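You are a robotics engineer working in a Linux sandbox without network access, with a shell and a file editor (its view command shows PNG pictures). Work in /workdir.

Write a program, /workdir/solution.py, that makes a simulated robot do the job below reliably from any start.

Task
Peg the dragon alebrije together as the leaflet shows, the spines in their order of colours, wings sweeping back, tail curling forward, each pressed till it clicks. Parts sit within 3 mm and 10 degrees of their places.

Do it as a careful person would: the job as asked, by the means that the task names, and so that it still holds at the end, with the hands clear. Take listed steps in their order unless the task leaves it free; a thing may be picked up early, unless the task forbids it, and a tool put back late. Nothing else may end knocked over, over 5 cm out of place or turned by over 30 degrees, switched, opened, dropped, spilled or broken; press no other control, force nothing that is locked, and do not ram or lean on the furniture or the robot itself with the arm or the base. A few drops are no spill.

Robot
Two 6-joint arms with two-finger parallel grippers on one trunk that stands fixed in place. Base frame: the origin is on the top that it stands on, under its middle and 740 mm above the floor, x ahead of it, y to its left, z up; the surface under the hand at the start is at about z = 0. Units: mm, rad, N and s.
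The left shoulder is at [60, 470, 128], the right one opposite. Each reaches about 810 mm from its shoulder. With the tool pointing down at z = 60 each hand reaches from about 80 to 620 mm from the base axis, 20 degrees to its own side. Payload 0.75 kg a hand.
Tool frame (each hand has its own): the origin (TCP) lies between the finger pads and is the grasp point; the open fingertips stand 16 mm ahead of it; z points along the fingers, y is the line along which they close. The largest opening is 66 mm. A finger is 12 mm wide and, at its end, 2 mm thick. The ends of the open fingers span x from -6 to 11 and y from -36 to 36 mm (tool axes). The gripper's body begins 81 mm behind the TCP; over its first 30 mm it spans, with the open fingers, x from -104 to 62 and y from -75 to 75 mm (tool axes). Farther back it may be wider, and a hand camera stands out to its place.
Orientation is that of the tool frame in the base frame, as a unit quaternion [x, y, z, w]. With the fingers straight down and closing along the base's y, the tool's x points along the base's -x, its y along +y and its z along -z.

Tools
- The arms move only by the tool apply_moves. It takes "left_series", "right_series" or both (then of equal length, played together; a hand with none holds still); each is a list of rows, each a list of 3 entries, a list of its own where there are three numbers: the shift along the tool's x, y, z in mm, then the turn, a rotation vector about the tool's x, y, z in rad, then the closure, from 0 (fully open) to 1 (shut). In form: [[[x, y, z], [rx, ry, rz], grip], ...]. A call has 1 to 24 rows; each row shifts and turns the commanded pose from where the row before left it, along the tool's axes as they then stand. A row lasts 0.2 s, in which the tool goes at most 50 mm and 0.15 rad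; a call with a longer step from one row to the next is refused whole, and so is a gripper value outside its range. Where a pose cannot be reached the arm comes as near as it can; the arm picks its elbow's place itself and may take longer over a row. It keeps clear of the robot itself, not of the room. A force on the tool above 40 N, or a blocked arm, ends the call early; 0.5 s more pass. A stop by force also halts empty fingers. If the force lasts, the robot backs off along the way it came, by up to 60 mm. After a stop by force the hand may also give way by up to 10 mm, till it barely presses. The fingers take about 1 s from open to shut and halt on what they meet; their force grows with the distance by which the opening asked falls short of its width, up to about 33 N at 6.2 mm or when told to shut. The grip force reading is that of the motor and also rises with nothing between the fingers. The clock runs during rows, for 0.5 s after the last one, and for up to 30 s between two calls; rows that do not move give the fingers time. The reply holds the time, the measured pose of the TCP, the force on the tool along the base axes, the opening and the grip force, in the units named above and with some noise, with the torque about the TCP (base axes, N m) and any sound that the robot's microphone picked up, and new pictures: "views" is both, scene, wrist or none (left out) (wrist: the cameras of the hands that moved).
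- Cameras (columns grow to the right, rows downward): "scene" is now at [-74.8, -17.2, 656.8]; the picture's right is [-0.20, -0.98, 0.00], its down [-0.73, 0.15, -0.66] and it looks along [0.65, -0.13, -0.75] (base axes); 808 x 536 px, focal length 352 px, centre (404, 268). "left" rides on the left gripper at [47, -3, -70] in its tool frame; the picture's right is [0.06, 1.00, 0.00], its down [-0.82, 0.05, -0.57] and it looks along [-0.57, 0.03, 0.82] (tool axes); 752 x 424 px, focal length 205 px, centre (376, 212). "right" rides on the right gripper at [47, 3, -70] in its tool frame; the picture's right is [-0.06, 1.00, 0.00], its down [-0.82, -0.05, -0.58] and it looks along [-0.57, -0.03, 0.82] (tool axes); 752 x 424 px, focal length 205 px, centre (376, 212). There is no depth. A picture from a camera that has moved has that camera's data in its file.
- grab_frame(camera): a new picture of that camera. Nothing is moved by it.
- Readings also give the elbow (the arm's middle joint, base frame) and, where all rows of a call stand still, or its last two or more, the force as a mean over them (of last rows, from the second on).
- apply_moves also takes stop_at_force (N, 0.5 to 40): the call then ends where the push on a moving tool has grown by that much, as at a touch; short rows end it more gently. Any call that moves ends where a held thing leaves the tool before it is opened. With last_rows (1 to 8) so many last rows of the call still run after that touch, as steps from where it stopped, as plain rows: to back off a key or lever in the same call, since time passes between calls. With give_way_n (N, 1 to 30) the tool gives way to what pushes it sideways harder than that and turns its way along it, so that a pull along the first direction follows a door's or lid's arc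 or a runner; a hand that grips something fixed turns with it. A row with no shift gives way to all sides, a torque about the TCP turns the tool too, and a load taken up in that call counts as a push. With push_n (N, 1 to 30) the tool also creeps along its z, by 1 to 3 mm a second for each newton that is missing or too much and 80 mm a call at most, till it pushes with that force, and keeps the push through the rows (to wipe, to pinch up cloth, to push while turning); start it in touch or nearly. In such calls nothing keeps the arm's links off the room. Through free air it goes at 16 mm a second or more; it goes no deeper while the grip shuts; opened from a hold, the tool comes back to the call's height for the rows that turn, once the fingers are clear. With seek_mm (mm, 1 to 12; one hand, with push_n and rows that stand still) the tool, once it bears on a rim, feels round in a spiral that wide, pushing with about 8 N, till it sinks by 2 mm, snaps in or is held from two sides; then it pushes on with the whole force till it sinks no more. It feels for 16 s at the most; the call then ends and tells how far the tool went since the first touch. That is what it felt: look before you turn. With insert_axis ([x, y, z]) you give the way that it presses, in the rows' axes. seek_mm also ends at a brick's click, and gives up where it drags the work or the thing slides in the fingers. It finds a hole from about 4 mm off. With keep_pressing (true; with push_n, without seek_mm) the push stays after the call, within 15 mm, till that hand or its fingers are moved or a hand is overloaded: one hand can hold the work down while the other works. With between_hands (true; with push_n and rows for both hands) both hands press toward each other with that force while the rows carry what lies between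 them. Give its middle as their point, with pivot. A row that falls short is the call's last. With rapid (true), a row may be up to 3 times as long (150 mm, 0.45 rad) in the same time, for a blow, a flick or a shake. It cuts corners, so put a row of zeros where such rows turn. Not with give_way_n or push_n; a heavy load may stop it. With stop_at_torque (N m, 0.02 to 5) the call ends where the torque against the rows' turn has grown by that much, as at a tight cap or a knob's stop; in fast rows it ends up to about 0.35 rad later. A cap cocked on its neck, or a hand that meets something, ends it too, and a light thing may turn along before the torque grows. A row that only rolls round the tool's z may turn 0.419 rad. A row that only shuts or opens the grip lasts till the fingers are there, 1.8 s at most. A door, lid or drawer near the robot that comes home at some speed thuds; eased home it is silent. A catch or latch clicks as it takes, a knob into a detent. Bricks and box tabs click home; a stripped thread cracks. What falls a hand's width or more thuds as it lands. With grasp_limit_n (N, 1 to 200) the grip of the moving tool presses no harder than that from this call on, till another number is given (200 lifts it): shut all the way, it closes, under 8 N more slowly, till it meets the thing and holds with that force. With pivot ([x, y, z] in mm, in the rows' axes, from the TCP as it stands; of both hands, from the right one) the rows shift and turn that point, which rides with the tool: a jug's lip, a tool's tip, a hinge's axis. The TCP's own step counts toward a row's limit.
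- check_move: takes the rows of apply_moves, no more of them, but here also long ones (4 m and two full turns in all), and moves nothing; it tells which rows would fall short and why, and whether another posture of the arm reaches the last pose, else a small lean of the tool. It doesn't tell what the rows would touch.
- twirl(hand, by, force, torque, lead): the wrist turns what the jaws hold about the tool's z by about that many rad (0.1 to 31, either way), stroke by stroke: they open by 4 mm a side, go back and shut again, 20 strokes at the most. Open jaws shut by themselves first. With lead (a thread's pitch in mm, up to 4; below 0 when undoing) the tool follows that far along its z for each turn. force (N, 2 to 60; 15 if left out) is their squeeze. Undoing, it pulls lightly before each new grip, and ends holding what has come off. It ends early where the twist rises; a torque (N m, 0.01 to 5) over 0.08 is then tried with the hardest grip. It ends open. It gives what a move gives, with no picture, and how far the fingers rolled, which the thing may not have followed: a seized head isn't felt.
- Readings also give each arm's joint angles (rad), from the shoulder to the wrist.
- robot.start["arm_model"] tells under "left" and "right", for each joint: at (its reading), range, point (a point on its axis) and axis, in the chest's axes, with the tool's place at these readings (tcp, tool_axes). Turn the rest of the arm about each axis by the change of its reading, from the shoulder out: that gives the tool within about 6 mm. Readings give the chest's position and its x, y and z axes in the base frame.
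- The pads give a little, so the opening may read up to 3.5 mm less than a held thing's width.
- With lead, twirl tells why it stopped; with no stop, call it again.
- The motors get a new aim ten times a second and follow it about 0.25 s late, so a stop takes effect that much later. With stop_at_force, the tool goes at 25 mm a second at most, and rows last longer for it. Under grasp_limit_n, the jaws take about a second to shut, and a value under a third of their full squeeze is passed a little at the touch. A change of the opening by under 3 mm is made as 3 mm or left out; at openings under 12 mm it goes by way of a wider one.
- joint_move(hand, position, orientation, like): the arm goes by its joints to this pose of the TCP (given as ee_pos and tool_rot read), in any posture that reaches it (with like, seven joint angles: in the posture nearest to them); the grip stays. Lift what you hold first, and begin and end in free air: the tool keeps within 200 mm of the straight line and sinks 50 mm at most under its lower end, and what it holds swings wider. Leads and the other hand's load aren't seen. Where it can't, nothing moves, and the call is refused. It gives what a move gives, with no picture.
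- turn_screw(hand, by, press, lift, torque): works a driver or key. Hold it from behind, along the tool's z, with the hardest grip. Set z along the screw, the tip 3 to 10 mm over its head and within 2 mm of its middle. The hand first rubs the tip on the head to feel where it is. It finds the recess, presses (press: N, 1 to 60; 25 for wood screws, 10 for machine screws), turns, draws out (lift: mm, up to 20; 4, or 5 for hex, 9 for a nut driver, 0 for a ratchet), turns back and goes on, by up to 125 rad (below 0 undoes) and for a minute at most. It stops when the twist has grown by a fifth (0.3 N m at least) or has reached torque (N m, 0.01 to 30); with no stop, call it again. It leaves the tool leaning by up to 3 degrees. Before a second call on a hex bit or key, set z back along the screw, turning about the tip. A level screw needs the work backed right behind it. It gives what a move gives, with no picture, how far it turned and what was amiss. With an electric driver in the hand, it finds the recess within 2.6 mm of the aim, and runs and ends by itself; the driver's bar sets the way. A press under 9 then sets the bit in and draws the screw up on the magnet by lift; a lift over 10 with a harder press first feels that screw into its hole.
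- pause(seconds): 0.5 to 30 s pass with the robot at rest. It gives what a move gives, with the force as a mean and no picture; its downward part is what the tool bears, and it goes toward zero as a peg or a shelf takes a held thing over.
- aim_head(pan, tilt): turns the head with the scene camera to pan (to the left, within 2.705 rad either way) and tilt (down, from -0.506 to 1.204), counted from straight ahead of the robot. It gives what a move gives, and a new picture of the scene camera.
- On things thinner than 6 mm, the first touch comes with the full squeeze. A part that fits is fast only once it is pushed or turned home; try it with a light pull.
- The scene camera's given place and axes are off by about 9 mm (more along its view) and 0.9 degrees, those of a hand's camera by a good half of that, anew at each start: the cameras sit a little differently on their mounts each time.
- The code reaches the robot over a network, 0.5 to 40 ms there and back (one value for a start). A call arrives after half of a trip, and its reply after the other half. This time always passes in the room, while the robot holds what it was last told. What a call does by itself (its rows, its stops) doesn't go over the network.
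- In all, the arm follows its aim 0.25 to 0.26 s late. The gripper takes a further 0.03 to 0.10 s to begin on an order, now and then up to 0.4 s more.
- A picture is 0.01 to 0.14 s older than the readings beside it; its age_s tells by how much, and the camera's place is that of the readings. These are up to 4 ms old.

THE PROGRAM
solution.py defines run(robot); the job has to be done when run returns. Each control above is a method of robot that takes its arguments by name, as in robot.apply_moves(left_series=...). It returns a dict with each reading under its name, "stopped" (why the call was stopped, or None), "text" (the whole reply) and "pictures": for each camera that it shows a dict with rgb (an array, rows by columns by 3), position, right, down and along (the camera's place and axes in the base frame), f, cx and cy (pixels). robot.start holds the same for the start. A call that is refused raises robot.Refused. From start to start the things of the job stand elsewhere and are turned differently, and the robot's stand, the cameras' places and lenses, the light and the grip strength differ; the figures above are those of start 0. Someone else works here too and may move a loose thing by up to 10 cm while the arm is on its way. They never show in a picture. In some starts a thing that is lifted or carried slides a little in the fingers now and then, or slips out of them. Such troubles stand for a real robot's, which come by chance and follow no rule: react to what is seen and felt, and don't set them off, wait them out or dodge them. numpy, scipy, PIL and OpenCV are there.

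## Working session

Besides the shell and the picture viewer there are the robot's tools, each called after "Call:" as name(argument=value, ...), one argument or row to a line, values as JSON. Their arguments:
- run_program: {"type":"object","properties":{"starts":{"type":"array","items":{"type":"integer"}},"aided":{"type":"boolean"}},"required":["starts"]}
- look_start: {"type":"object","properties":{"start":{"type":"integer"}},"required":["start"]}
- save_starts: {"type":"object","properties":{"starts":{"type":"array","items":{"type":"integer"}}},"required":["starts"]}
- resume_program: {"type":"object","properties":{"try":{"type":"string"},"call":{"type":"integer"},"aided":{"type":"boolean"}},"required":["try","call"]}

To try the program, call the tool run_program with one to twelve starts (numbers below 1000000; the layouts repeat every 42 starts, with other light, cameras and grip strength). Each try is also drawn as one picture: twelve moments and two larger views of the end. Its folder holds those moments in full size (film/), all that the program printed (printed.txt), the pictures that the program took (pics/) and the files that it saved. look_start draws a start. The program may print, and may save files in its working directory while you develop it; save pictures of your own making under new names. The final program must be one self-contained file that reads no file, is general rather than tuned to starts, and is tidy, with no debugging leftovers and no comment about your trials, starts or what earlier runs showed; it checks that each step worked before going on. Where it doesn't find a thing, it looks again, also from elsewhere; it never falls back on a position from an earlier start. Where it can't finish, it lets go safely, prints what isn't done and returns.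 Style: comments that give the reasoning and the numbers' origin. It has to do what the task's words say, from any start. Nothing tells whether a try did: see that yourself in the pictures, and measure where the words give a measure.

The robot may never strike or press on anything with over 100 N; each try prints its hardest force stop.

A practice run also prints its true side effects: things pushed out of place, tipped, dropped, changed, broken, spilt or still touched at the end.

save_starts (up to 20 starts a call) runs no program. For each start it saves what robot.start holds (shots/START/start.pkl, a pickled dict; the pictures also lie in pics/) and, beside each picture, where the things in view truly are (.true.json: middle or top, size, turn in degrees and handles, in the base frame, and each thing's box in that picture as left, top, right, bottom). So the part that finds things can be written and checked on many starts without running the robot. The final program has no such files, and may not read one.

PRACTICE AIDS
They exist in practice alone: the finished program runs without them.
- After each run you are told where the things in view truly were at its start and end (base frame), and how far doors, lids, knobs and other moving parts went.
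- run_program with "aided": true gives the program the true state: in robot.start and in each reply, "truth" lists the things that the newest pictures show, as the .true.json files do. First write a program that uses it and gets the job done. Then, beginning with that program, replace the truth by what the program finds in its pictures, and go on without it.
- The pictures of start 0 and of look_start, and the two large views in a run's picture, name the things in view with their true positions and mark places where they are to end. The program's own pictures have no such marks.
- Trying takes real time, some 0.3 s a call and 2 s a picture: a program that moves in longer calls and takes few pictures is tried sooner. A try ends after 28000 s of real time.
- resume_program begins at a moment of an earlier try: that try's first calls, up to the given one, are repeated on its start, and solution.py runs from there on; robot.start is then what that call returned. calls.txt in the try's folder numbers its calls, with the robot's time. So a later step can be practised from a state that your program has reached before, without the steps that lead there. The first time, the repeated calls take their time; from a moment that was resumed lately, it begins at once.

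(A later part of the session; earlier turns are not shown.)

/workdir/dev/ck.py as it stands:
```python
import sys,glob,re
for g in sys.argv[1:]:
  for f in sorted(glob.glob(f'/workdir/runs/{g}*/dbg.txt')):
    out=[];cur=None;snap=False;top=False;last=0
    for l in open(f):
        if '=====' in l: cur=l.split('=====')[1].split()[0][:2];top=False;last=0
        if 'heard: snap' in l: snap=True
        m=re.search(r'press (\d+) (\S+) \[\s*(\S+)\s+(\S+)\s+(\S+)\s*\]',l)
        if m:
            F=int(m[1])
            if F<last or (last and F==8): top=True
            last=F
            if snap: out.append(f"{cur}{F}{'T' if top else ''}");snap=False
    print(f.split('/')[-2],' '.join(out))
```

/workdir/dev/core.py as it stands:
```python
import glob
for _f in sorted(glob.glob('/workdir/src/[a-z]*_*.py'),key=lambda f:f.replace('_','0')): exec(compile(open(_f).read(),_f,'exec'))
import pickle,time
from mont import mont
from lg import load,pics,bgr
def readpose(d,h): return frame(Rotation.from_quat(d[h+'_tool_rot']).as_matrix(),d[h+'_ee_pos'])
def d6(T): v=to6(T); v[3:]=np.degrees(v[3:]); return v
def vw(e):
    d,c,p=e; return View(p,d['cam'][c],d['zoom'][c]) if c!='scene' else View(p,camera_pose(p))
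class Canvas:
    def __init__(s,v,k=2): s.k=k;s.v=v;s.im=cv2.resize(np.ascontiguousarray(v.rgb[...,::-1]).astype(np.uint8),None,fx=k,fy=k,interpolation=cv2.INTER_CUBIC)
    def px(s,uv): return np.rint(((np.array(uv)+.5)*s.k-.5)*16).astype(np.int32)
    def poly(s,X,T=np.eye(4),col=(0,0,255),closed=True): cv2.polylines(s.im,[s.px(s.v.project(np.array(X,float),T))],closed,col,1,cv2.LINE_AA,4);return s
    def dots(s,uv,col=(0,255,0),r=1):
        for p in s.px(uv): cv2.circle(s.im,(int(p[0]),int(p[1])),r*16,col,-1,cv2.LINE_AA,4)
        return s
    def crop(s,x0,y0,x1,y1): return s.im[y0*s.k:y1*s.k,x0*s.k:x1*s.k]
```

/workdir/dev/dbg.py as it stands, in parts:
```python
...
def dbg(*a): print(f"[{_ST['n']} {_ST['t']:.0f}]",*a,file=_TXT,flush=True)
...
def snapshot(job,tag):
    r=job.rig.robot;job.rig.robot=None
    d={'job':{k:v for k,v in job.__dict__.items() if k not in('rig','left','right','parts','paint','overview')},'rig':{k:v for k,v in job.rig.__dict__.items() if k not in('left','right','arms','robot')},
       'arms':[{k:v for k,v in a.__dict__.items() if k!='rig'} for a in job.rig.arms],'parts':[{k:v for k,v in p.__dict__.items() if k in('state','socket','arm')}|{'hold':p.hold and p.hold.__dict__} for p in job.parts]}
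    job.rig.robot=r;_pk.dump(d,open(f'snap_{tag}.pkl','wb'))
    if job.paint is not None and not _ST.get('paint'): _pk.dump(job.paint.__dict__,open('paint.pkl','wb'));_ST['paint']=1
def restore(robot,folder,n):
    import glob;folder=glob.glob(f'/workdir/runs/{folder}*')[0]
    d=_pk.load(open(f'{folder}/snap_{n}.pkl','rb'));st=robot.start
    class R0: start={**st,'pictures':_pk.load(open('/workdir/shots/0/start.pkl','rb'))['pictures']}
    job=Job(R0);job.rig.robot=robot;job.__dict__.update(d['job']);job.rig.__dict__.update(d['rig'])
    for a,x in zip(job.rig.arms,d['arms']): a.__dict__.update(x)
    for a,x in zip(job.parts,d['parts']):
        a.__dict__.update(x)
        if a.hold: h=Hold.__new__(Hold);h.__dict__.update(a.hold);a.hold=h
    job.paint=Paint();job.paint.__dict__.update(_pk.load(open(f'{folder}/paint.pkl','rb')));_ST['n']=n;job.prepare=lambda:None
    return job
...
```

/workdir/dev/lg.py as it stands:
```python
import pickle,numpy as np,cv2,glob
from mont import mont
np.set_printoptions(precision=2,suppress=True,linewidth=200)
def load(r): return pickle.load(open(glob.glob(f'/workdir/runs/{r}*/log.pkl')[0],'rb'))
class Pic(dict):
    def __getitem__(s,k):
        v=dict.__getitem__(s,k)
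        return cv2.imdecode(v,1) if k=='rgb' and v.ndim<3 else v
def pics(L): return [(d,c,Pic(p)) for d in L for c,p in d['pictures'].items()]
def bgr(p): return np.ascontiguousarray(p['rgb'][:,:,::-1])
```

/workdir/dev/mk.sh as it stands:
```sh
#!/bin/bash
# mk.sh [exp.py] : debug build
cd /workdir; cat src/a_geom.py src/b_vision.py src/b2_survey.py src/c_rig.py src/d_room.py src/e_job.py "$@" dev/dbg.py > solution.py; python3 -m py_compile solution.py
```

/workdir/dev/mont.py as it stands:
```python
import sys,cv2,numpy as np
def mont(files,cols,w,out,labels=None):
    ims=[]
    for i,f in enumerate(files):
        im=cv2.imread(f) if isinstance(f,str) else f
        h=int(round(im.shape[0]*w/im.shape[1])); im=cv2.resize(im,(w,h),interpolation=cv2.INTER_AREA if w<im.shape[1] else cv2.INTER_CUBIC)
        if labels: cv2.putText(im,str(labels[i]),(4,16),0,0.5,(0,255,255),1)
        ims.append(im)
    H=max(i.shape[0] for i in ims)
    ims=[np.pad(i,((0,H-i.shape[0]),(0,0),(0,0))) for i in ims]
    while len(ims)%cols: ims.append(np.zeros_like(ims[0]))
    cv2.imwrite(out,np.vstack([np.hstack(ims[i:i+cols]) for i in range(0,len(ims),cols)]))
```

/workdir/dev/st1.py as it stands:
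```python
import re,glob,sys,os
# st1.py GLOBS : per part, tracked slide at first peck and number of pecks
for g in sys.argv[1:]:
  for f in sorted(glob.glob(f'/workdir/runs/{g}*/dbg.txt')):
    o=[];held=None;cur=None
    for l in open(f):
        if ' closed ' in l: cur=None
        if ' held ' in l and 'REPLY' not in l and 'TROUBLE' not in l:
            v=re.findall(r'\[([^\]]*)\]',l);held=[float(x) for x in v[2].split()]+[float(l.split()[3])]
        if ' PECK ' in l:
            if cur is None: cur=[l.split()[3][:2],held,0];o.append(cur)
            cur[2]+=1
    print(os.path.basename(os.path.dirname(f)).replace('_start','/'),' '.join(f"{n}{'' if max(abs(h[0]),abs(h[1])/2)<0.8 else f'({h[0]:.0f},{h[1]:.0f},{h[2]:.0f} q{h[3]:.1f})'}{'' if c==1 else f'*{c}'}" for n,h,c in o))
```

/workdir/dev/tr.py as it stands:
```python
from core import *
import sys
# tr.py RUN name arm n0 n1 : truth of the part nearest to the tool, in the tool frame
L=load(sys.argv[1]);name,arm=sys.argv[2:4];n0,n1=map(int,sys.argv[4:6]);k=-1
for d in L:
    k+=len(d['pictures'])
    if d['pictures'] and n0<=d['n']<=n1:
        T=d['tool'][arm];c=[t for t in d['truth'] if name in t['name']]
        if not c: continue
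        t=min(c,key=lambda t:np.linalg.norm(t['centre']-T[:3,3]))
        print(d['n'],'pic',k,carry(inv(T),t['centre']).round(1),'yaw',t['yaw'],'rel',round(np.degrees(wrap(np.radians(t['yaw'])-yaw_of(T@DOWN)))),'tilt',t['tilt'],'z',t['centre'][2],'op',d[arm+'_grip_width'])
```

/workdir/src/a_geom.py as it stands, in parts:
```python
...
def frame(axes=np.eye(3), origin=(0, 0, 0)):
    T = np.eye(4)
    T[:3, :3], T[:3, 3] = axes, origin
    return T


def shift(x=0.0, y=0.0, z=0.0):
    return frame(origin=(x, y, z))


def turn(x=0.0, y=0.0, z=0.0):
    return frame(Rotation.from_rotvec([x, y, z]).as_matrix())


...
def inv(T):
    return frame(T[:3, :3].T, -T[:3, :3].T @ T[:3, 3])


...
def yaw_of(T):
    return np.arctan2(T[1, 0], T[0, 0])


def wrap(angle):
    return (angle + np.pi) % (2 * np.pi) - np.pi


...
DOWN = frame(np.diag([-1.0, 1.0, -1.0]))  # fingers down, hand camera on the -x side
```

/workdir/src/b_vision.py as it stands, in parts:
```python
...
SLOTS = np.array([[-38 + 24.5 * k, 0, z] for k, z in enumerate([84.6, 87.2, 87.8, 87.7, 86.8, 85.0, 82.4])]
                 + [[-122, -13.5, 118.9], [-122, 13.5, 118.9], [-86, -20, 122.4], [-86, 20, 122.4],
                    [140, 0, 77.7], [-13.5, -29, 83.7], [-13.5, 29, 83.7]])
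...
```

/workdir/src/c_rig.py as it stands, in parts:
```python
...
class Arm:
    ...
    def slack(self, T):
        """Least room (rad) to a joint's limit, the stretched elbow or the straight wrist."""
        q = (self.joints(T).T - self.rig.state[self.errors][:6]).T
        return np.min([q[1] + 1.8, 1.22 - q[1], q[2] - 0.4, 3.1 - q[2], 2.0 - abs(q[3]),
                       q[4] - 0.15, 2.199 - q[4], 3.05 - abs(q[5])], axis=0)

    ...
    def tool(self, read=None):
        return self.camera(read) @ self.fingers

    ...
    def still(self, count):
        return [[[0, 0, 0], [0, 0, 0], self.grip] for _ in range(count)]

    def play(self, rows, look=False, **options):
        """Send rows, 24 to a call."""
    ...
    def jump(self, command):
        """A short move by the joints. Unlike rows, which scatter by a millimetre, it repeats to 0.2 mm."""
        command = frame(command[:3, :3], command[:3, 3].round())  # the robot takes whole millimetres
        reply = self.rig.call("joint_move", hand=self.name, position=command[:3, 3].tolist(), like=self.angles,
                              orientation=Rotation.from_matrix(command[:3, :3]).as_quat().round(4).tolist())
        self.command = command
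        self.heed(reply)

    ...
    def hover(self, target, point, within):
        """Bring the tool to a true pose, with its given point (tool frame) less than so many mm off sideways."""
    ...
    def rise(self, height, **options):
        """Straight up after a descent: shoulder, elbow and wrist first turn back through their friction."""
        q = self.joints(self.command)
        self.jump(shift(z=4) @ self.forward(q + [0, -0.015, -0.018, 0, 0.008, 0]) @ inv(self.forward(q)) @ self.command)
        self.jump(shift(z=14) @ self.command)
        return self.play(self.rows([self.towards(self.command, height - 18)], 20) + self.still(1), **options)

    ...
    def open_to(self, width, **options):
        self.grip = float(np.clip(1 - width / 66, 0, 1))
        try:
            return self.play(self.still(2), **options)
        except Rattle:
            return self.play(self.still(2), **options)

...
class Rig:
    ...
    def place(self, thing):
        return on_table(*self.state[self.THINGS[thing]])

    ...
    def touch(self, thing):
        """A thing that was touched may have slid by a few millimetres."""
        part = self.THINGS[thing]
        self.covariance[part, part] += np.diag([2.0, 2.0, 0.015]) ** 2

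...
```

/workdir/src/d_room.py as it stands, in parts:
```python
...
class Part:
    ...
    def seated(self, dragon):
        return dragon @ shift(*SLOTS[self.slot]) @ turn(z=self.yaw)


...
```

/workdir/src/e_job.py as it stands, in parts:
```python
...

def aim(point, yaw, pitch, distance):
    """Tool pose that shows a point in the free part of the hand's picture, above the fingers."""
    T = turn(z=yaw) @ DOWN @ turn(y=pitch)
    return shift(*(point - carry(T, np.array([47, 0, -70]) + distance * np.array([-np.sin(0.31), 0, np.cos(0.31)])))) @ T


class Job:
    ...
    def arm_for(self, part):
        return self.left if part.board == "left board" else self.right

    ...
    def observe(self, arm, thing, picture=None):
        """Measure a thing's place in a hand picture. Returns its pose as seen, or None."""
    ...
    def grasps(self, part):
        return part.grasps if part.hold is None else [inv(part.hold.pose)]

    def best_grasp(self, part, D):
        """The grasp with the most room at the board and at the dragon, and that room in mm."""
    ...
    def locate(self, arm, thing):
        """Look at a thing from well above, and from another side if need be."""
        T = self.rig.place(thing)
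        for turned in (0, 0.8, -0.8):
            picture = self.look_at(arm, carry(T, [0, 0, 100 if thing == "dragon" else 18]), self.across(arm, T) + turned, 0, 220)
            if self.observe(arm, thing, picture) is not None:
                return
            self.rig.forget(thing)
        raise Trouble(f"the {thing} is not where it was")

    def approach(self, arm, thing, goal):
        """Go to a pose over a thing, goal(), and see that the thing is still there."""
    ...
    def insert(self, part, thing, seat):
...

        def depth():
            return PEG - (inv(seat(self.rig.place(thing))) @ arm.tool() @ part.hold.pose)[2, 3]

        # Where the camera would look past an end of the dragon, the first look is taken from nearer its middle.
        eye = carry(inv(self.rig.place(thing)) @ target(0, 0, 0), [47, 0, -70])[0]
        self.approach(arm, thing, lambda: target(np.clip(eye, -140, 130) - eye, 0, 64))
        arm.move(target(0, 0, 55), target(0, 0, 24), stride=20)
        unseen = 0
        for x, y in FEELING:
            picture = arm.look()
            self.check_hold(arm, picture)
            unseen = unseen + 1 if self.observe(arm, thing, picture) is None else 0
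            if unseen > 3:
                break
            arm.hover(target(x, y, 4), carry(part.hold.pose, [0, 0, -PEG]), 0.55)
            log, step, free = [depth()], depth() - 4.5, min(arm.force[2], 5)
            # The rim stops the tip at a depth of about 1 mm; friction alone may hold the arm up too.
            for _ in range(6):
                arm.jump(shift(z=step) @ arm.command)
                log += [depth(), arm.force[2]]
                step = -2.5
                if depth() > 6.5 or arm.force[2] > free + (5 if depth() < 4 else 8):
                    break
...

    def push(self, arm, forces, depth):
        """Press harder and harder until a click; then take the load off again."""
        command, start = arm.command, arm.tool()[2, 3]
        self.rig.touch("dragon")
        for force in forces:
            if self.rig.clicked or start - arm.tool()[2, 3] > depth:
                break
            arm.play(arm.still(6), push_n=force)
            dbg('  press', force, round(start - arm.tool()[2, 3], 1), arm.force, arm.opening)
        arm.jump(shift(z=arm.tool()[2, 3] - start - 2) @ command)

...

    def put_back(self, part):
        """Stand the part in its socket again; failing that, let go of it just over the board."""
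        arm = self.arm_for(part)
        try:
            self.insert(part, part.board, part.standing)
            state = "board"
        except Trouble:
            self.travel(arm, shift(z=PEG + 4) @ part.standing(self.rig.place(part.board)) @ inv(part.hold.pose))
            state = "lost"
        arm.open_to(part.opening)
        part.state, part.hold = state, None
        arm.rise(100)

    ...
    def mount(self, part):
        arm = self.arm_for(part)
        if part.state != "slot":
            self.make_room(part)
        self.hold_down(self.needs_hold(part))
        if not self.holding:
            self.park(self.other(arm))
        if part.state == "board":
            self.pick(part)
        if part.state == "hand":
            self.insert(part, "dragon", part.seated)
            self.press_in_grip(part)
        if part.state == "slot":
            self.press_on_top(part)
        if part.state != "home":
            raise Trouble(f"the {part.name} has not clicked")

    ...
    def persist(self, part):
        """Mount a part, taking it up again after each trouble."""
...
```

```bash
cd /workdir/dev; python3 tr.py 038_start14 horn right 289 420; sed -n 271,362p ../runs/038_start14/dbg.txt | grep -v "PIC\|innov\|travel\|survey\|rough" | cut -c1-200
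```

```text
292 pic 60 [-24.2 -19.7 262.7] yaw -118.0 rel -118 tilt 0 z 34.0 op 65.9
298 pic 61 [ -0.1   4.7 132.4] yaw -118.0 rel -90 tilt 0 z 34.0 op 25.9
300 pic 62 [-2.1  4.1 48. ] yaw -118.0 rel -90 tilt 0 z 34.0 op 25.9
305 pic 63 [0.5 2.9 7.8] yaw -118.0 rel -90 tilt 1 z 34.0 op 11.1
308 pic 64 [0.4 3.2 8.9] yaw -116.0 rel -87 tilt 3 z 115.0 op 11.1
310 pic 65 [7.4 2.6 8.9] yaw 139.0 rel -87 tilt 3 z 207.0 op 11.1
312 pic 66 [6.9 3.6 8.8] yaw 140.0 rel -87 tilt 3 z 168.0 op 11.1
328 pic 67 [ 6.8  5.4 71. ] yaw 137.0 rel -90 tilt 0 z 138.0 op 30.2
352 pic 68 [-26.8 -20.3 259.6] yaw -118.0 rel -118 tilt 0 z 34.0 op 0.0
354 pic 69 [-25.9 -20.3 260.9] yaw -118.0 rel -118 tilt 0 z 34.0 op 0.0
361 pic 70 [ 5.2  2.2 72.6] yaw 152.0 rel -75 tilt 0 z 138.0 op 30.0
378 pic 71 [ -0.1   4.2 132.8] yaw -118.0 rel -89 tilt 0 z 34.0 op 26.0
380 pic 72 [-1.9  4.6 46.6] yaw -118.0 rel -90 tilt 0 z 34.0 op 26.0
383 pic 73 [-0.9  3.9  7. ] yaw -118.0 rel -89 tilt 0 z 34.0 op 11.1
386 pic 74 [-0.5  3.7  6.8] yaw -103.0 rel -73 tilt 0 z 114.0 op 11.1
388 pic 75 [6.  3.2 7.3] yaw 153.0 rel -73 tilt 1 z 204.0 op 11.1
390 pic 76 [6.6 3.6 7.8] yaw 153.0 rel -74 tilt 2 z 160.0 op 11.1
404 pic 77 [ 5.5  3.3 74.1] yaw 152.0 rel -75 tilt 0 z 138.0 op 30.0
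[289 445] ===== horn board
[289 445] room horn 20
[295 457]   hover [[-0.1, -0.2, 0.4]] [-0.01  0.08 -0.23]
[296 460] hold [-0.66  1.34 13.79] [-0.74  0.11 -1.97  0.26 -0.44 -0.18]
[304 469]   hover [[-1.2, 0.6, 0.6], [-0.6, -0.0, -0.9]] [ 0.14 -0.11 -0.03]
[305 471] closed 11.1 [ 1.12 -0.72  4.44] [-0.11  1.05  0.16  0.1  -0.2  -0.05]
[308 474]   held 0.91 [0. 0.] [-0.  0.  0.] 11.1
[308 474]   board 39 -1
[310 484]   held 0.61 [0. 0.] [-0.  0.  0.] 11.1
[312 486]   held 0.6 [0. 0.] [-0.  0.  0.] 11.1
[316 490]   hover [[-2.7, 0.9, -1.8], [0.5, -0.3, 1.3]] [-0.01  0.08  0.32]
[319 492] PECK horn (0, 0) 3 [-2.66  3.34  3.9   6.15  4.1   7.83  4.5 ]
[320 494]   press 8 2.5 [ 1.4   0.38 10.01] 11.2
[321 496]   press 12 3.5 [ 1.72  0.74 14.12] 11.2
[337 510]   hover [[-0.0, 0.0, 4.1], [0.2, -1.5, 2.2], [0.4, 0.6, 2.2], [0.2, -0.5, -1.6]] [ 0.42 -0.04  0.01]
[338 512]   press 8 7.6 [5.01 7.13 6.63] 0.0
[339 514]   press 14 15.7 [ 2.7   4.19 10.48] 0.0
[340 516]   press 20 46.1 [-0.57  1.55  5.93] 0.0
[344 519] TROUBLE the horn has not clicked
[344 519] ===== horn slot
[357 545]   hover [[-0.7, -0.1, 0.4]] [0.11 0.05 0.08]
[358 547] hold [-0.84  1.61 14.31] [-0.62  0.31 -2.    0.31 -0.35 -0.11]
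[368 563]   hover [[-0.4, 0.6, 2.7], [-0.7, -0.1, -2.5], [0.6, -0.4, 0.9]] [-0.24  0.03  0.08]
[369 565]   press 8 4.8 [5.   7.05 7.38] 0.0
[370 566]   press 14 5.5 [ 3.11  4.74 14.74] 0.0
[371 568] REPLY None ['heard: snap']
[371 568]   press 20 6.1 [ 0.26 -1.31 22.47] 0.0
[375 571] ===== horn board
[375 571] room horn 19
[382 586]   hover [[0.6, 0.3, 0.3]] [ 0.07  0.07 -0.18]
[383 587] closed 11.1 [ 1.28 -0.76  4.61] [ 0.8  -0.56  1.03 -0.02 -0.21  0.17]
[386 590]   held 0.91 [0. 0.] [0. 0. 0.] 11.1
[386 590]   board 40 0
[388 600]   held 0.57 [0. 0.] [0. 0. 0.] 11.1
[390 603]   held 0.43 [0. 0.] [0. 0. 0.] 11.1
[392 605]   hover [[0.0, 0.2, 0.3]] [ 0.23 -0.16  0.12]
[395 607] PECK horn (0, 0) 2 [-3.66  3.33  1.7   5.92  2.6   7.02  2.3 ]
[396 609]   press 8 3.7 [4.06 4.98 8.07] 11.1
[397 610]   press 12 4.2 [ 2.4   1.94 13.79] 11.1
[411 624]   hover [[-0.4, -0.4, 1.9], [-0.8, 0.3, -1.7], [-0.4, 0.4, 0.4]] [-0.01  0.06  0.07]
[412 626]   press 8 5.5 [5.76 8.34 7.12] 0.0
[413 627]   press 14 5.7 [ 3.65  5.76 14.31] 0.0
[414 629] REPLY None ['heard: snap']
[414 629]   press 20 6.7 [ 1.61  0.89 21.71] 0.0
```

```bash
cd /workdir/dev; cat > hs.py <<'E'
from core import *
import sys,glob,re,os
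# hs.py GLOBS : horn spin (relative to board, then to dragon) through each mounting
for g in sys.argv[1:]:
  for f in sorted(glob.glob(f'/workdir/runs/{g}*/dbg.txt')):
    run=f.split('/')[-2];txt=open(f).read().split('\n')
    marks=[(int(l[1:].split()[0]),l) for l in txt if '=====' in l]
    L=None
    for k,(n,l) in enumerate(marks):
        if 'horn board' not in l: continue
        n1=next((m for m,l2 in marks[k+1:] if 'board' in l2),9999)
        L=L or load(run);o=[]
        for d in L:
            if n<d['n']<=n1+8 and 'right' in d['pictures'] and d.get('truth'):
                T=d['tool']['right'];c=[t for t in d['truth'] if 'horn' in t['name']]
                if not c: continue
                t=min(c,key=lambda t:np.linalg.norm((t['centre']-T[:3,3])[:2]))
                if np.linalg.norm((t['centre']-T[:3,3])[:2])>15: continue
                rel=np.degrees(wrap(np.radians(t['yaw'])-yaw_of(T@DOWN)+np.pi/2))
                o.append(f"{rel:.0f}{'/%d'%t['tilt'] if t['tilt']>1 else ''}{'h' if 8<d['right_grip_width']<14 else ''}")
        print(run,' '.join(o[:16]))
E
python3 hs.py 034 035 036 037 038
```

```text
034_start1 -1 -1 -0h 0/2h -0/2h
034_start1 -0 -0 -1h -1h -1h 6 7
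034_start3 -0 -0 0h -0/2h -0/2h 0/3h 0 0
034_start3 0 0 -0h 0h -1/2h
034_start5 0 1 0h 1h 0h -0 0
034_start5 -0 0 -0h 1h 0h
034_start6 0 0 0h -0/2h 1/2h -0 0
034_start6 -0 0 1h 1/2h 0/3h
035_start0 0 -0 -0h -0h 0/3h -0/3h -5/5h -6/4h -5 1 0
035_start0 1 0 0h 0h 1h 0/2h -4
035_start1 -1 -1 -0h 0h 0h 0h -2 -1 -0 -0h
035_start1 -1 -0 -0h -0h 0h 0h -4
035_start2 -0 -0 -0h -0h -0h -0h 4 -0 -0 -1h
035_start2 -0 -0 -1h -1h -0h -0h 4
035_start6 1 1 0h 1h 25/2h 25/2h 27 0 0
035_start6 0 0 0h 0h 22/3h 22/4h 25
036_start0 0 -0 -0h -0h 0/3h -0/3h -6 1 1 1h
036_start0 1 1 1h 1h 1/2h 1/3h -3
036_start13 
036_start13 
036_start13 0 0 0h -0h -0/2h 0/2h -6 -0 -0 1h
036_start13 -0 -0 1h 1h 1/2h 1/2h -3
036_start16 
036_start16 
036_start16 
036_start16 
036_start16 
036_start16 
037_start16 -0 -0 1h 1h 0/3h 0/3h -1 -0 -0 -0h
037_start16 -0 -0 -0h 0h -0/2h -0/4h -2/18h -1/13h 1/11h 1/17h 1/12h 2/10h 5/7h 6h 7/4h 7/13h
037_start27 
037_start27 
037_start27 0 -0 0h -0h 0/2h 0/2h -1 -0 -1 -1h
037_start27 -0 -1 -1h 0h 0/2h -0/2h -5
037_start30 -1 -0 0h 0h 0h 0h 0 0 0h
037_start30 0 0 0h -0h -0h -1h -4
037_start37 0 0 0h -0h 0/2h 0h -1 0 0
037_start37 0 0 0h -0h 1/2h 1/2h -1
037_start8 0 0 0h -0h 0h 0h -0 -1 -1 -1h
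037_start8 -1 -1 -1h -23h -23h -24h -24
038_start10 1 1 1h 0h 0/2h 0/2h 4 -0 0 1h
038_start10 -0 0 1h 1h 0/2h 0/3h
038_start11 1 1 1h 2h 1/2h 1/2h 2 1
038_start11 2 1 2h 3h 2/2h 2/2h 3
038_start12 -0 -0 -0h -1h -1/2h -1/2h -1 -1 -0 -0h
038_start12 -1 -0 -0h 1h 0/2h 0/2h 5
038_start14 0 0 -0h 3/3h 3/3h 3/3h 0 15 1 0 1h
038_start14 1 0 1h 17h 17h 16/2h 15
038_start16 0 0 0h 0h 16/2h 15/3h 14 0 -0 0h
038_start16 0 -0 0h 0h 22h 22/2h 27
038_start27 1 -0 0h 1h 1/2h 1/2h -19 1 1 1h
038_start27 1 1 1h 0h 0h 0/2h -7
038_start7 0 0 1h 1h 0/2h 1h 1 1 1 -0h
038_start7 1 1 -0h -0h 0h 0h 0
038_start9 0 0 0h 0h -0h -0h -8 0 -0 0h
038_start9 0 -0 0h 0h -0h -0h
```

```bash
cd /workdir/dev; cat sh.py; python3 sh.py 038_start14 3 600 250,60,500,424 72 73 74 75 76 77
```

```text
# sh.py run cols width crop(x0,y0,x1,y1|-) ids...
from lg import *
import sys
P=pics(load(sys.argv[1]));ids=[int(a) for a in sys.argv[5:]]
c=None if sys.argv[4]=='-' else [int(a) for a in sys.argv[4].split(',')]
mont([bgr(P[i][2])[c[1]:c[3],c[0]:c[2]] if c else bgr(P[i][2]) for i in ids],int(sys.argv[2]),int(sys.argv[3]),'/workdir/tmp/m.png',ids)
```

View /workdir/tmp/m.png

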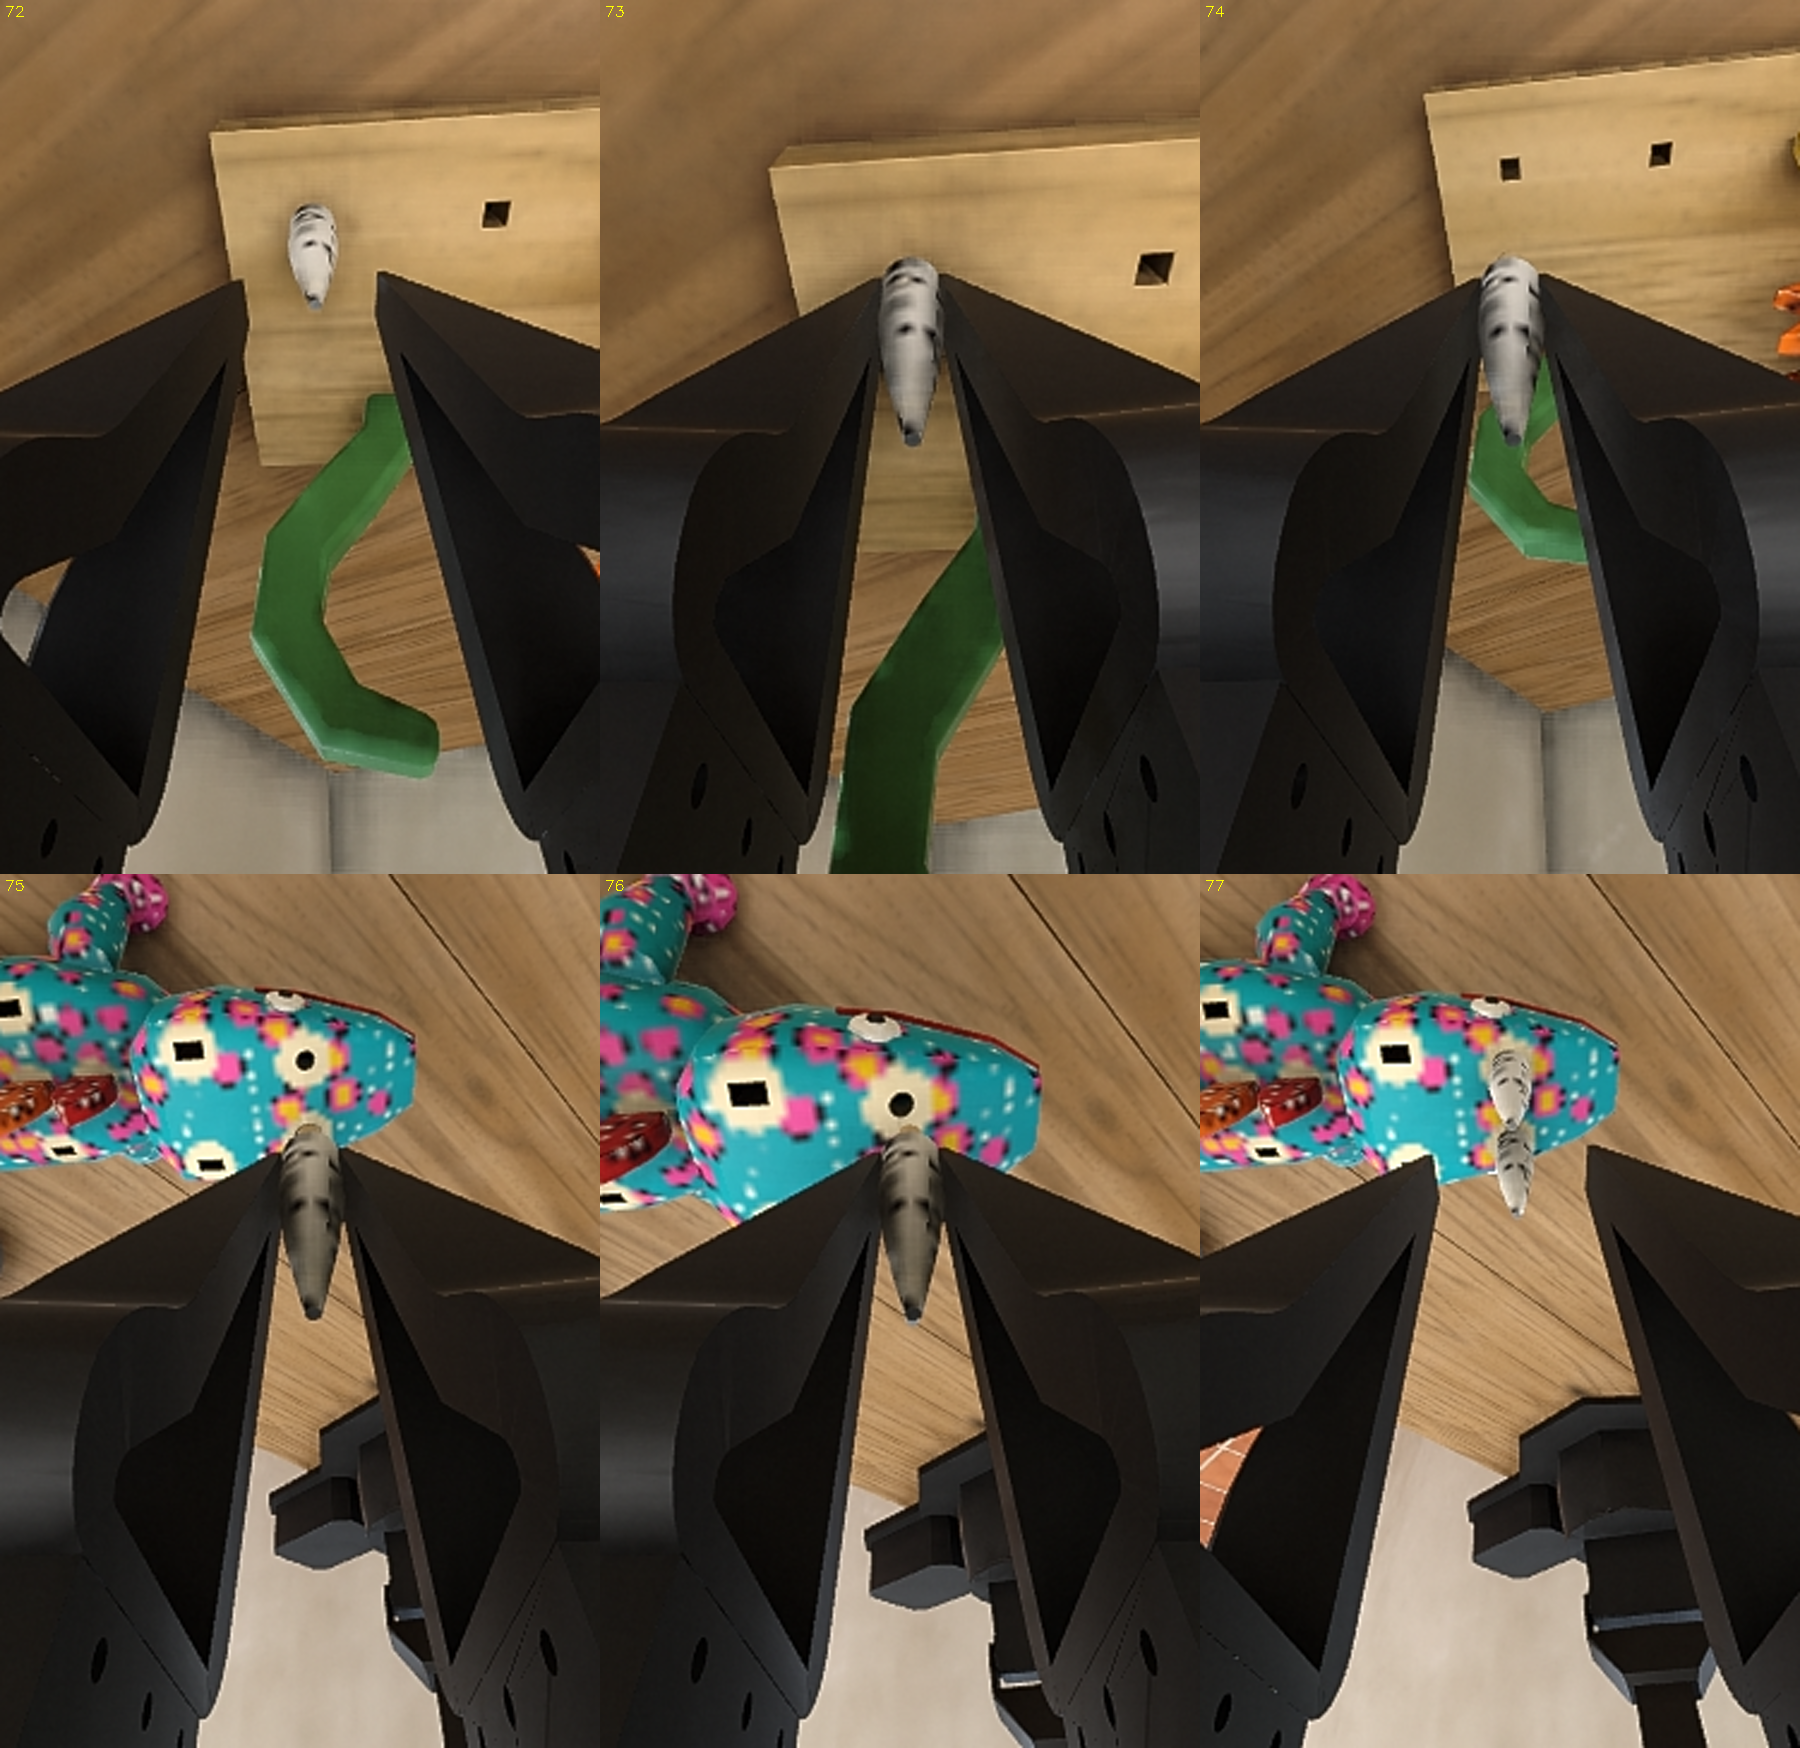

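```bash
cd /workdir; grep -n "===== tail" runs/038_start9/dbg.txt | head -3; awk '/===== tail/{c++} c>=1&&c<=2' runs/038_start9/dbg.txt | grep -v "PIC\|innov\|survey\|rough" | cut -c1-200 | head -40; echo; awk '/===== purple/{c++} c==1' runs/038_start11/dbg.txt | grep -v "PIC\|survey\|rough" | cut -c1-200 | head -30
```

```text
423:[462 709] ===== tail board
456:[523 786] ===== tail slot
469:[530 803] ===== tail slot
[462 709] ===== tail board
[462 709] room tail 37
[466 712]   travel left [289.86 460.01 298.17] room 61 0
[468 718]   travel right [ 301.12 -441.44  166.36] room 59 0
[477 736]   hover [[-0.7, 0.7, -1.2], [0.4, 0.1, -0.5]] [-0.15  0.16  0.1 ]
[478 737] closed 11.2 [ 1.16 -1.03  5.43] [-0.02 -0.74  0.62 -0.01  0.16  0.26]
[482 741]   held 0.97 [0. 0.] [0. 0. 0.] 11.2
[482 741]   board 41 -3
[482 741]   travel right [197.1   36.63 187.55] room 74 0
[484 748]   held 0.9 [4.   9.17] [-5.1  -2.75  9.17] 11.2
[486 751]   held 0.9 [5.   9.17] [-5.1  -3.75  9.17] 11.2
[492 756]   hover [[-1.0, -1.7, -3.9], [0.4, 1.1, 1.9], [-0.1, -0.3, -2.0]] [-0.13  0.29 -0.4 ]
[498 760] PECK tail (0, 0) 2 [-6.03  2.9   2.9   4.3   4.3   4.31  7.8   4.54  8.8   4.77  9.1   5.   11.1 ]
[502 764]   held 0.91 [9.   9.74] [-5.41 -7.64  9.74] 11.2
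[508 769]   hover [[0.8, 0.0, -4.5], [-0.8, -0.2, -2.1], [0.3, -0.3, 0.0]] [-0.56 -0.03  0.24]
[512 772] PECK tail (0, 0) 3 [-3.98  3.42  2.6   4.05  4.    6.44  3.7   7.45  3.3 ]
[513 773]   press 8 10.5 [1.   2.77 5.85] 11.2
[523 786] TROUBLE the robot refused a move (it found no way there; nothing moved)
[523 786] ===== tail slot
[523 786]   travel right [ 291.89 -470.52  299.76] room 67 0
[526 795]   travel right [200.14  44.87 228.88] room 42 0
[530 803] TROUBLE the robot refused a move (it found no way there; nothing moved)

[215 325] ===== purple spine board
[215 325] room purple spine 94
[216 326]   travel left [326.44 354.9  125.92] room 104 0
[217 331] left left board innov [ 0.32  0.18  0.24 -0.07  0.01  0.03] True -> [ 310.09  363.61 -101.22]
[219 333] left left board innov [ 0.3   0.36  0.02 -0.05 -0.09  0.05] True -> [ 310.19  363.52 -101.2 ]
[221 335]   hover [[0.2, 0.1, -1.0]] [0.01 0.01 0.31]
[222 336] closed 6.7 [-0.57  0.    2.58] [ 0.57 -0.75  1.    0.07 -0.25  0.09]
[225 339]   held 0.98 [0. 0.] [-0. -0.  0.] 6.7
[225 339]   board 37 -3
[225 339] left left board innov [ 0.04  0.85 -0.07 -0.05 -0.05  0.08] True -> [ 311.02  363.39 -101.12]
[225 339]   travel left [169.83 108.7  185.9 ] room 107 0
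[226 345]   held 0.92 [0. 0.] [-0. -0.  0.] 6.7
[226 345] left dragon innov [-0.23  0.04  0.05  0.04  0.1   0.07] True -> [255.1   63.27 157.05]
[228 347]   held 0.92 [0. 0.] [-0. -0.  0.] 6.7
[228 347] left dragon innov [-0.32  0.43 -0.05 -0.01  0.17 -0.12] True -> [254.95  63.08 156.99]
[232 350]   hover [[1.1, -0.1, 0.3], [-0.2, 0.2, -0.0]] [-0.1  -0.05 -0.07]
[234 352] PECK purple spine (0, 0) 3 [-4.01  4.87  3.7   7.38  4.3 ]
[235 354]   press 8 4.0 [ 0.12  0.06 11.18] 6.7
[236 355]   press 13 4.1 [-0.11  1.1  15.63] 6.7
[237 357]   press 18 4.1 [-0.6   2.57 20.57] 6.7
[238 359]   press 24 8.1 [-0.56  4.36 23.77] 6.9
[239 360] REPLY stopped in row 6 (left hand): the force on the tool passed its limit at 42 N (the readings are from after the stop); the commanded pose is now the measured one ['stopped in row 6 (left
[240 362] TROUBLE the left arm was stopped (stopped in row 6 (left hand): the force on the tool passed its limit at 42 N (the readings are from after the stop); the commanded pose is now the measured 
```

```bash
cd /workdir; awk '/===== tail/{c++} /===== wing/{c=0} c>=1' runs/038_start27/dbg.txt | grep "held\|PECK\|TROUB\|closed\|press" | cut -c1-150 | head -50; cd dev; python3 tr.py 038_start27 tail right 400 600 | head -24
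```

```text
[488 706] closed 10.8 [ 1.29 -0.41  4.87] [-0.32 -0.75  0.65  0.14 -0.21  0.14]
[492 710]   held 0.99 [0. 0.] [ 0. -0.  0.] 10.8
[494 717]   held 0.95 [0. 0.] [ 0. -0.  0.] 10.8
[496 720]   held 0.91 [2.   1.72] [-1.12 -1.85  1.72] 10.8
[506 728] PECK tail (0, 0) 2 [-5.32  1.08  6.7   1.04  9.5 ]
[510 731]   held 0.89 [2.   1.72] [-1.12 -1.85  1.72] 10.8
[515 735] PECK tail (0, 0) 1 [-5.1   1.08  6.6 ]
[519 738]   held 0.88 [2.   1.72] [-1.12 -1.85  1.72] 10.8
[526 744] PECK tail (2, 0) 3 [-3.74  1.67 10.8 ]
[530 747]   held 0.9 [2.5  1.72] [-1.12 -2.35  1.72] 10.8
[530 747] TROUBLE the tail did not find its hole in the dragon
[533 759]   held 0.91 [2.5  1.72] [-1.12 -2.35  1.72] 10.8
[535 762]   held 0.9 [2.5  1.72] [-1.12 -2.35  1.72] 10.8
[542 768] PECK tail (0, 0) 3 [-4.99  2.32 12.9 ]
[546 771]   held 0.9 [2.5  1.72] [-1.12 -2.35  1.72] 10.8
[552 776] PECK tail (0, 0) 4 [-3.39  2.41  9.    2.41 10.7 ]
[556 779]   held 0.88 [2.5  1.72] [-1.12 -2.35  1.72] 10.8
[563 785] PECK tail (2, 0) 2 [-5.88  3.45  2.6   4.82  2.1   7.23  3.1 ]
[564 786]   press 8 8.3 [-0.04  2.75  7.88] 10.8
410 pic 79 [ 93.1 -64.1 104. ] yaw -57.0 rel 180 tilt 3 z 63.0 op 16.9
412 pic 80 [ 93.1 -63.   27.2] yaw -57.0 rel 180 tilt 3 z 63.0 op 16.9
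415 pic 81 [ 93.4 -62.7 -15.2] yaw -57.0 rel 180 tilt 3 z 63.0 op 5.8
418 pic 82 [ 90.8 -61.1  68.2] yaw -57.0 rel -180 tilt 3 z 63.0 op 5.8
420 pic 83 [-144.1 -354.3  168.3] yaw -57.0 rel -38 tilt 3 z 63.0 op 5.8
422 pic 84 [-143.7 -355.6  120.4] yaw -57.0 rel -38 tilt 3 z 63.0 op 5.8
440 pic 85 [143.4 -64.3 102.7] yaw -57.0 rel 180 tilt 3 z 63.0 op 15.8
442 pic 86 [142.4 -63.1  25.9] yaw -57.0 rel 180 tilt 3 z 63.0 op 15.8
449 pic 87 [144.2 -64.7 -15.3] yaw -57.0 rel -180 tilt 3 z 63.0 op 5.8
452 pic 88 [143.6 -60.4  67.6] yaw -58.0 rel 180 tilt 3 z 63.0 op 5.8
454 pic 89 [-145.  -316.9  165.9] yaw -58.0 rel -39 tilt 3 z 63.0 op 5.8
456 pic 90 [-149.3 -311.5  120.8] yaw -58.0 rel -39 tilt 3 z 63.0 op 5.8
481 pic 91 [29.8  0.  98.5] yaw -58.0 rel 180 tilt 3 z 63.0 op 23.8
483 pic 92 [15.8  2.4 30.3] yaw -58.0 rel 180 tilt 3 z 63.0 op 23.8
488 pic 93 [ 7.2  2.4 -9.2] yaw -58.0 rel 180 tilt 3 z 63.0 op 10.8
492 pic 94 [ 6.7  2.2 -8.7] yaw -58.0 rel 180 tilt 1 z 142.0 op 10.8
494 pic 95 [ 8.6 -0.2 -8.6] yaw 160.0 rel 179 tilt 2 z 182.0 op 10.8
496 pic 96 [ 9.8  0.4 -7.8] yaw 159.0 rel 179 tilt 4 z 153.0 op 10.8
510 pic 97 [ 9.7  0.6 -7.9] yaw 159.0 rel 180 tilt 2 z 162.0 op 10.8
519 pic 98 [ 9.8  0.  -7.6] yaw 159.0 rel 180 tilt 1 z 165.0 op 10.8
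530 pic 99 [ 9.7  0.5 -7.6] yaw 159.0 rel 180 tilt 2 z 158.0 op 10.8
532 pic 100 [14.5  0.4 -8.4] yaw 179.0 rel 179 tilt 6 z 304.0 op 10.8
533 pic 101 [10.6  0.2 -8.1] yaw 159.0 rel 179 tilt 3 z 189.0 op 10.8
535 pic 102 [ 9.4  0.  -8. ] yaw 159.0 rel 179 tilt 2 z 160.0 op 10.8
```

```bash
cd /workdir/dev; python3 tr.py 038_start9 tail right 470 530; python3 st1.py 038; python3 ck.py 038
```

```text
471 pic 98 [-17.7   2.  102. ] yaw -94.0 rel 0 tilt 3 z 63.0 op 24.0
473 pic 99 [-9.9  0.6 25.9] yaw -94.0 rel 0 tilt 3 z 63.0 op 24.0
478 pic 100 [ -6.4  -0.9 -14. ] yaw -95.0 rel 0 tilt 4 z 63.0 op 11.2
482 pic 101 [ -6.1  -1.2 -14.1] yaw -95.0 rel 0 tilt 2 z 143.0 op 11.2
484 pic 102 [ -7.2  -2.8 -11.3] yaw 63.0 rel 0 tilt 6 z 180.0 op 11.2
486 pic 103 [ -7.9  -3.1 -10.8] yaw 63.0 rel 0 tilt 3 z 144.0 op 11.2
502 pic 104 [ -7.5  -3.3 -11.1] yaw 63.0 rel -1 tilt 6 z 158.0 op 11.2
520 pic 105 [-10.4  -0.1  93.2] yaw 64.0 rel 1 tilt 0 z 126.0 op 30.4
525 pic 106 [ 85.2 511.7 168.6] yaw 64.0 rel 64 tilt 0 z 126.0 op 0.0
527 pic 107 [-10.5  -0.8  91.2] yaw 64.0 rel 1 tilt 0 z 126.0 op 30.0
038/10 re(-0,-2,0 q1.0) or ye gr bl pu pi ho ho ea(-0,-5,0 q0.8) ea ta wi(-1,-1,2 q0.8) wi
038/11 re or ye gr bl pu pi ho ho ea ea ta wi*4 wi*4
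038/12 re(-0,-2,0 q1.0) or ye*4 gr bl(-0,-2,0 q1.0) pu pi ho ho ea ea ta wi wi*2
038/14 re or ye gr bl pu pi ho ho ea ea(0,-2,0 q0.8) ta(-3,-4,6 q0.9) wi wi
038/16 re or(-0,-3,0 q0.9) ye gr(-0,-2,0 q0.9) bl pu pi ho ho ea ea ta wi wi*2
038/27 re or ye gr bl pu pi ho ho ea ea ta(-1,-2,2 q0.9)*6 wi wi
038/7 re or ye gr bl pu pi ho ho ea ea ta wi wi
038/9 re or*2 ye(0,-2,0 q0.9) gr(-0,-2,0 q0.9) bl pu pi ho ho ea ea ta(-5,-4,9 q0.9)*2
038_start10 re24 or13 ye8 gr18 bl24 pu24 pi24 ho14T ho12 ea18 ea18 ta24 wi18 wi8
038_start11 re13 or20T ye18 gr20T bl18 pu20 pi24 ho8 ho20T ea24 ea13 ta13 wi8 wi24
038_start12 re24 or24 ye24 gr18 bl24 pu24 pi8 ho14T ho20T ea18 ea18 ta24 wi8 wi24
038_start14 re18 or25T ye18 gr13 bl18 pu20T pi18 ho20 ho20T ea24 ea20T ta18 wi8 wi18
038_start16 re24 or24 ye8 gr30 bl8 pu24 pi18 ho20T ho20T ea18 ea13 ta24 wi8 wi8
038_start27 re24 or13 ye8 gr30 bl24 pu24 pi30 ho20T ho20T ea24 ea18 ta8 wi24 wi18
038_start7 re18 or18 ye24 gr8 bl13 pu24 pi24 ho14T ho14T ea24 ea13 ta8 wi8 wi24
038_start9 re18 or30 ye18 gr24 pu8 pu24 pi8 ho20T ho8 ea18 ea8
```

```bash
cd /workdir; python3 - <<'E'
p='src/e_job.py'; s=open(p).read()
s=s.replace('''        unseen = 0
''','')
s=s.replace('''            unseen = unseen + 1 if self.observe(arm, thing, picture) is None else 0
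            if unseen > 3:
                break
''','''            self.observe(arm, thing, picture)
''')
a=s.index('    def push(self, arm'); b=s.index('    def put_back')
s=s[:a]+'''    def push(self, part, forces, floor):
        """Press harder and harder until a click, or until the TCP is less than floor mm over the slot. Then let go."""
        arm = self.arm_for(part)
        command, start = arm.command, arm.tool()
        self.rig.touch("dragon")
        try:
            for force in forces:
                if self.rig.clicked or arm.tool()[2, 3] < SLOTS[part.slot, 2] + floor:
                    break
                arm.play(arm.still(6), push_n=force)
                dbg('  press', force, round(start[2, 3] - arm.tool()[2, 3], 1), arm.force, arm.opening)
            arm.jump(command @ shift(z=(inv(start) @ arm.tool())[2, 3] + 2))
        finally:  # whatever happens, the hand must not lift the dragon by this part
            if arm.opening > 1:
                arm.open_to(part.thickness + 9)
            part.state, part.hold = "home" if self.rig.clicked else "slot", None

    def press_in_grip(self, part):
        # The fingers slip from about 22 N; on a horn they do so from 16 N, and turn it. Their tips are to stay 6 mm up.
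        self.push(part, (8, 12) if part.name == "horn" else (8, 13, 18, 24, 30), 16 + 6)
        self.arm_for(part).rise(part.top[1] + 30)

    def press_on_cone(self, part):
        """A horn's point is too small to press on. Fingers that shut on its steep upper part wedge there instead."""
        arm = self.arm_for(part)

        def target(height):
            return part.seated(self.rig.place("dragon")) @ shift(z=height) @ part.grasps[0]

        arm.open_to(part.opening)
        self.approach(arm, "dragon", lambda: target(70))
        arm.hover(target(CONE), np.array([2.5, 0, 16]), 0.9)
        arm.open_to(0)
        dbg('cone', arm.opening, arm.force)
        self.push(part, (8, 13, 18, 24, 30), 34)
        arm.rise(50)

    def press_on_top(self, part):
        """Where the part slips in the grip before it clicks, the shut fingertips press on its top."""
        arm, grasp = self.arm_for(part), self.best_grasp(part, self.rig.place("dragon"))[1]

        def target(height, lean):
            top = part.seated(self.rig.place("dragon")) @ shift(part.top[0], 0, part.top[1]) @ turn(z=yaw_of(grasp @ DOWN)) @ DOWN
            out = (top[:2, 3] - arm.shoulder[:2]) / np.linalg.norm(top[:2, 3] - arm.shoulder[:2])
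            return frame(turn(lean * out[1], -lean * out[0])[:3, :3] @ top[:3, :3], top[:3, 3]) @ shift(-2.5, 0, -18 - height)

        # Far out, a tall part's top is only reached with the wrist leaning toward the shoulder.
        lean = next((lean for lean in (0, 0.07, 0.14, 0.21) if arm.slack(target(36, lean)) > 0), 0.28)
        arm.open_to(30)
        self.approach(arm, "dragon", lambda: target(30, lean))
        arm.open_to(0)
        arm.hover(target(8, lean), np.array([2.5, 0, 18]), 0.7)
        self.push(part, (8, 14, 20, 25, 30), part.top[1] + 18 - 6)
        arm.rise(30)

'''+s[b:]
s=s.replace('''        if part.state == "slot":
            self.press_on_top(part)
''','''        if part.state == "slot" and part.name == "horn":
            self.press_on_cone(part)
        if part.state == "slot":
            self.press_on_top(part)
''')
s=s.replace('''

def aim(point''','''CONE = 26


def aim(point''',1)
open(p,'w').write(s)
E
cat > dev/r1.py <<'E'
def run(robot):
    job=restore(robot,'038_start14',289)
    for p in job.parts[:9]: job.persist(p)
E
bash dev/mk.sh dev/r1.py; sed -n 287,292p runs/038_start14/calls.txt | cut -c1-150
```

```text
287 443.2 s joint_move
288 444.0 s joint_move
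289 445.3 s apply_moves
290 446.2 s apply_moves
291 451.6 s apply_moves
292 454.2 s apply_moves
```

Call:
resume_program(
  try="038_start14",
  call=289,
  aided=true,
)

```text
start 14: the program ran to its end; ended at 445 s after 0 calls; force stops 0; side effects: none; picture: runs/039_start14/film.png
truly, at the start (base frame, mm): dragon body middle [305.0, -84.0, 62.0], turned 157.0 degrees; red spine middle [250.0, 279.0, 28.0], turned -93.0 degrees; orange spine middle [189.0, 257.0, 31.0], turned -93.0 degrees; yellow spine middle [245.0, 179.0, 34.0], turned -93.0 degrees; green spine middle [183.0, 157.0, 35.0], turned -93.0 degrees; blue spine middle [191.0, 307.0, 34.0], turned -93.0 degrees; purple spine middle [247.0, 229.0, 31.0], turned -93.0 degrees; pink spine middle [186.0, 207.0, 28.0], turned -93.0 degrees; white horn middle [335.0, -446.0, 34.0], turned -118.0 degrees; yellow ear middle [382.0, -357.0, 39.0], turned -118.0 degrees; orange wing middle [402.0, -405.0, 56.0], turned -118.0 degrees; white horn middle [311.0, -490.0, 34.0], turned -118.0 degrees; yellow ear middle [358.0, -401.0, 39.0], turned -118.0 degrees; orange wing middle [437.0, -423.0, 56.0], turned -118.0 degrees; green tail middle [372.0, -513.0, 63.0], turned -118.0 degrees; spine drying board middle [217.0, 230.0, 9.0], turned -93.0 degrees
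truly, at the end (base frame, mm): dragon body middle [199.0, -11.0, 62.0], turned 136.0 degrees; red spine middle [226.0, -37.0, 96.0], turned 136.0 degrees; orange spine middle [209.0, -20.0, 101.0], turned 136.0 degrees; yellow spine middle [191.0, -3.0, 104.0], turned 136.0 degrees; green spine middle [173.0, 14.0, 105.0], turned 136.0 degrees; blue spine middle [156.0, 31.0, 103.0], turned 136.0 degrees; purple spine middle [138.0, 48.0, 99.0], turned 137.0 degrees; pink spine middle [120.0, 65.0, 94.0], turned 136.0 degrees; white horn middle [335.0, -446.0, 34.0], turned -118.0 degrees; yellow ear middle [382.0, -357.0, 39.0], turned -118.0 degrees; orange wing middle [402.0, -405.0, 56.0], turned -118.0 degrees; white horn middle [311.0, -490.0, 34.0], turned -118.0 degrees; yellow ear middle [358.0, -401.0, 39.0], turned -118.0 degrees; orange wing middle [437.0, -423.0, 56.0], turned -118.0 degrees; green tail middle [372.0, -513.0, 63.0], turned -118.0 degrees; spine drying board middle [215.0, 231.0, 9.0], turned -93.0 degrees
 _run(robot)
         ~~~~^^^^^^^
  File "solution.py", line 1736, in run
    for p in job.parts[:9]: job.persist(p)
                            ~~~~~~~~~~~^^^
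  File "solution.py", line 1707, in persist
    self.mount(part)
    ~~~~~~~~~~^^^^^^
  File "solution.py", line 1781, in _m
    snapshot(self,_ST['n']);return _mount(self,part)
    ~~~~~~~~^^^^^^^^^^^^^^^
  File "solution.py", line 1766, in snapshot
    job.rig.robot=r;_pk.dump(d,open(f'snap_{tag}.pkl','wb'))
                    ~~~~~~~~^^^^^^^^^^^^^^^^^^^^^^^^^^^^^^^^
AttributeError: Can't get local object 'restore.<locals>.<lambda>'
```

```bash
cd /workdir; sed -i "s/;job.prepare=lambda:None//; s/'paint','overview')}/'paint','overview','prepare')}/" dev/dbg.py; bash dev/mk.sh dev/r1.py; wc -l solution.py
```

```text
1782 solution.py
```

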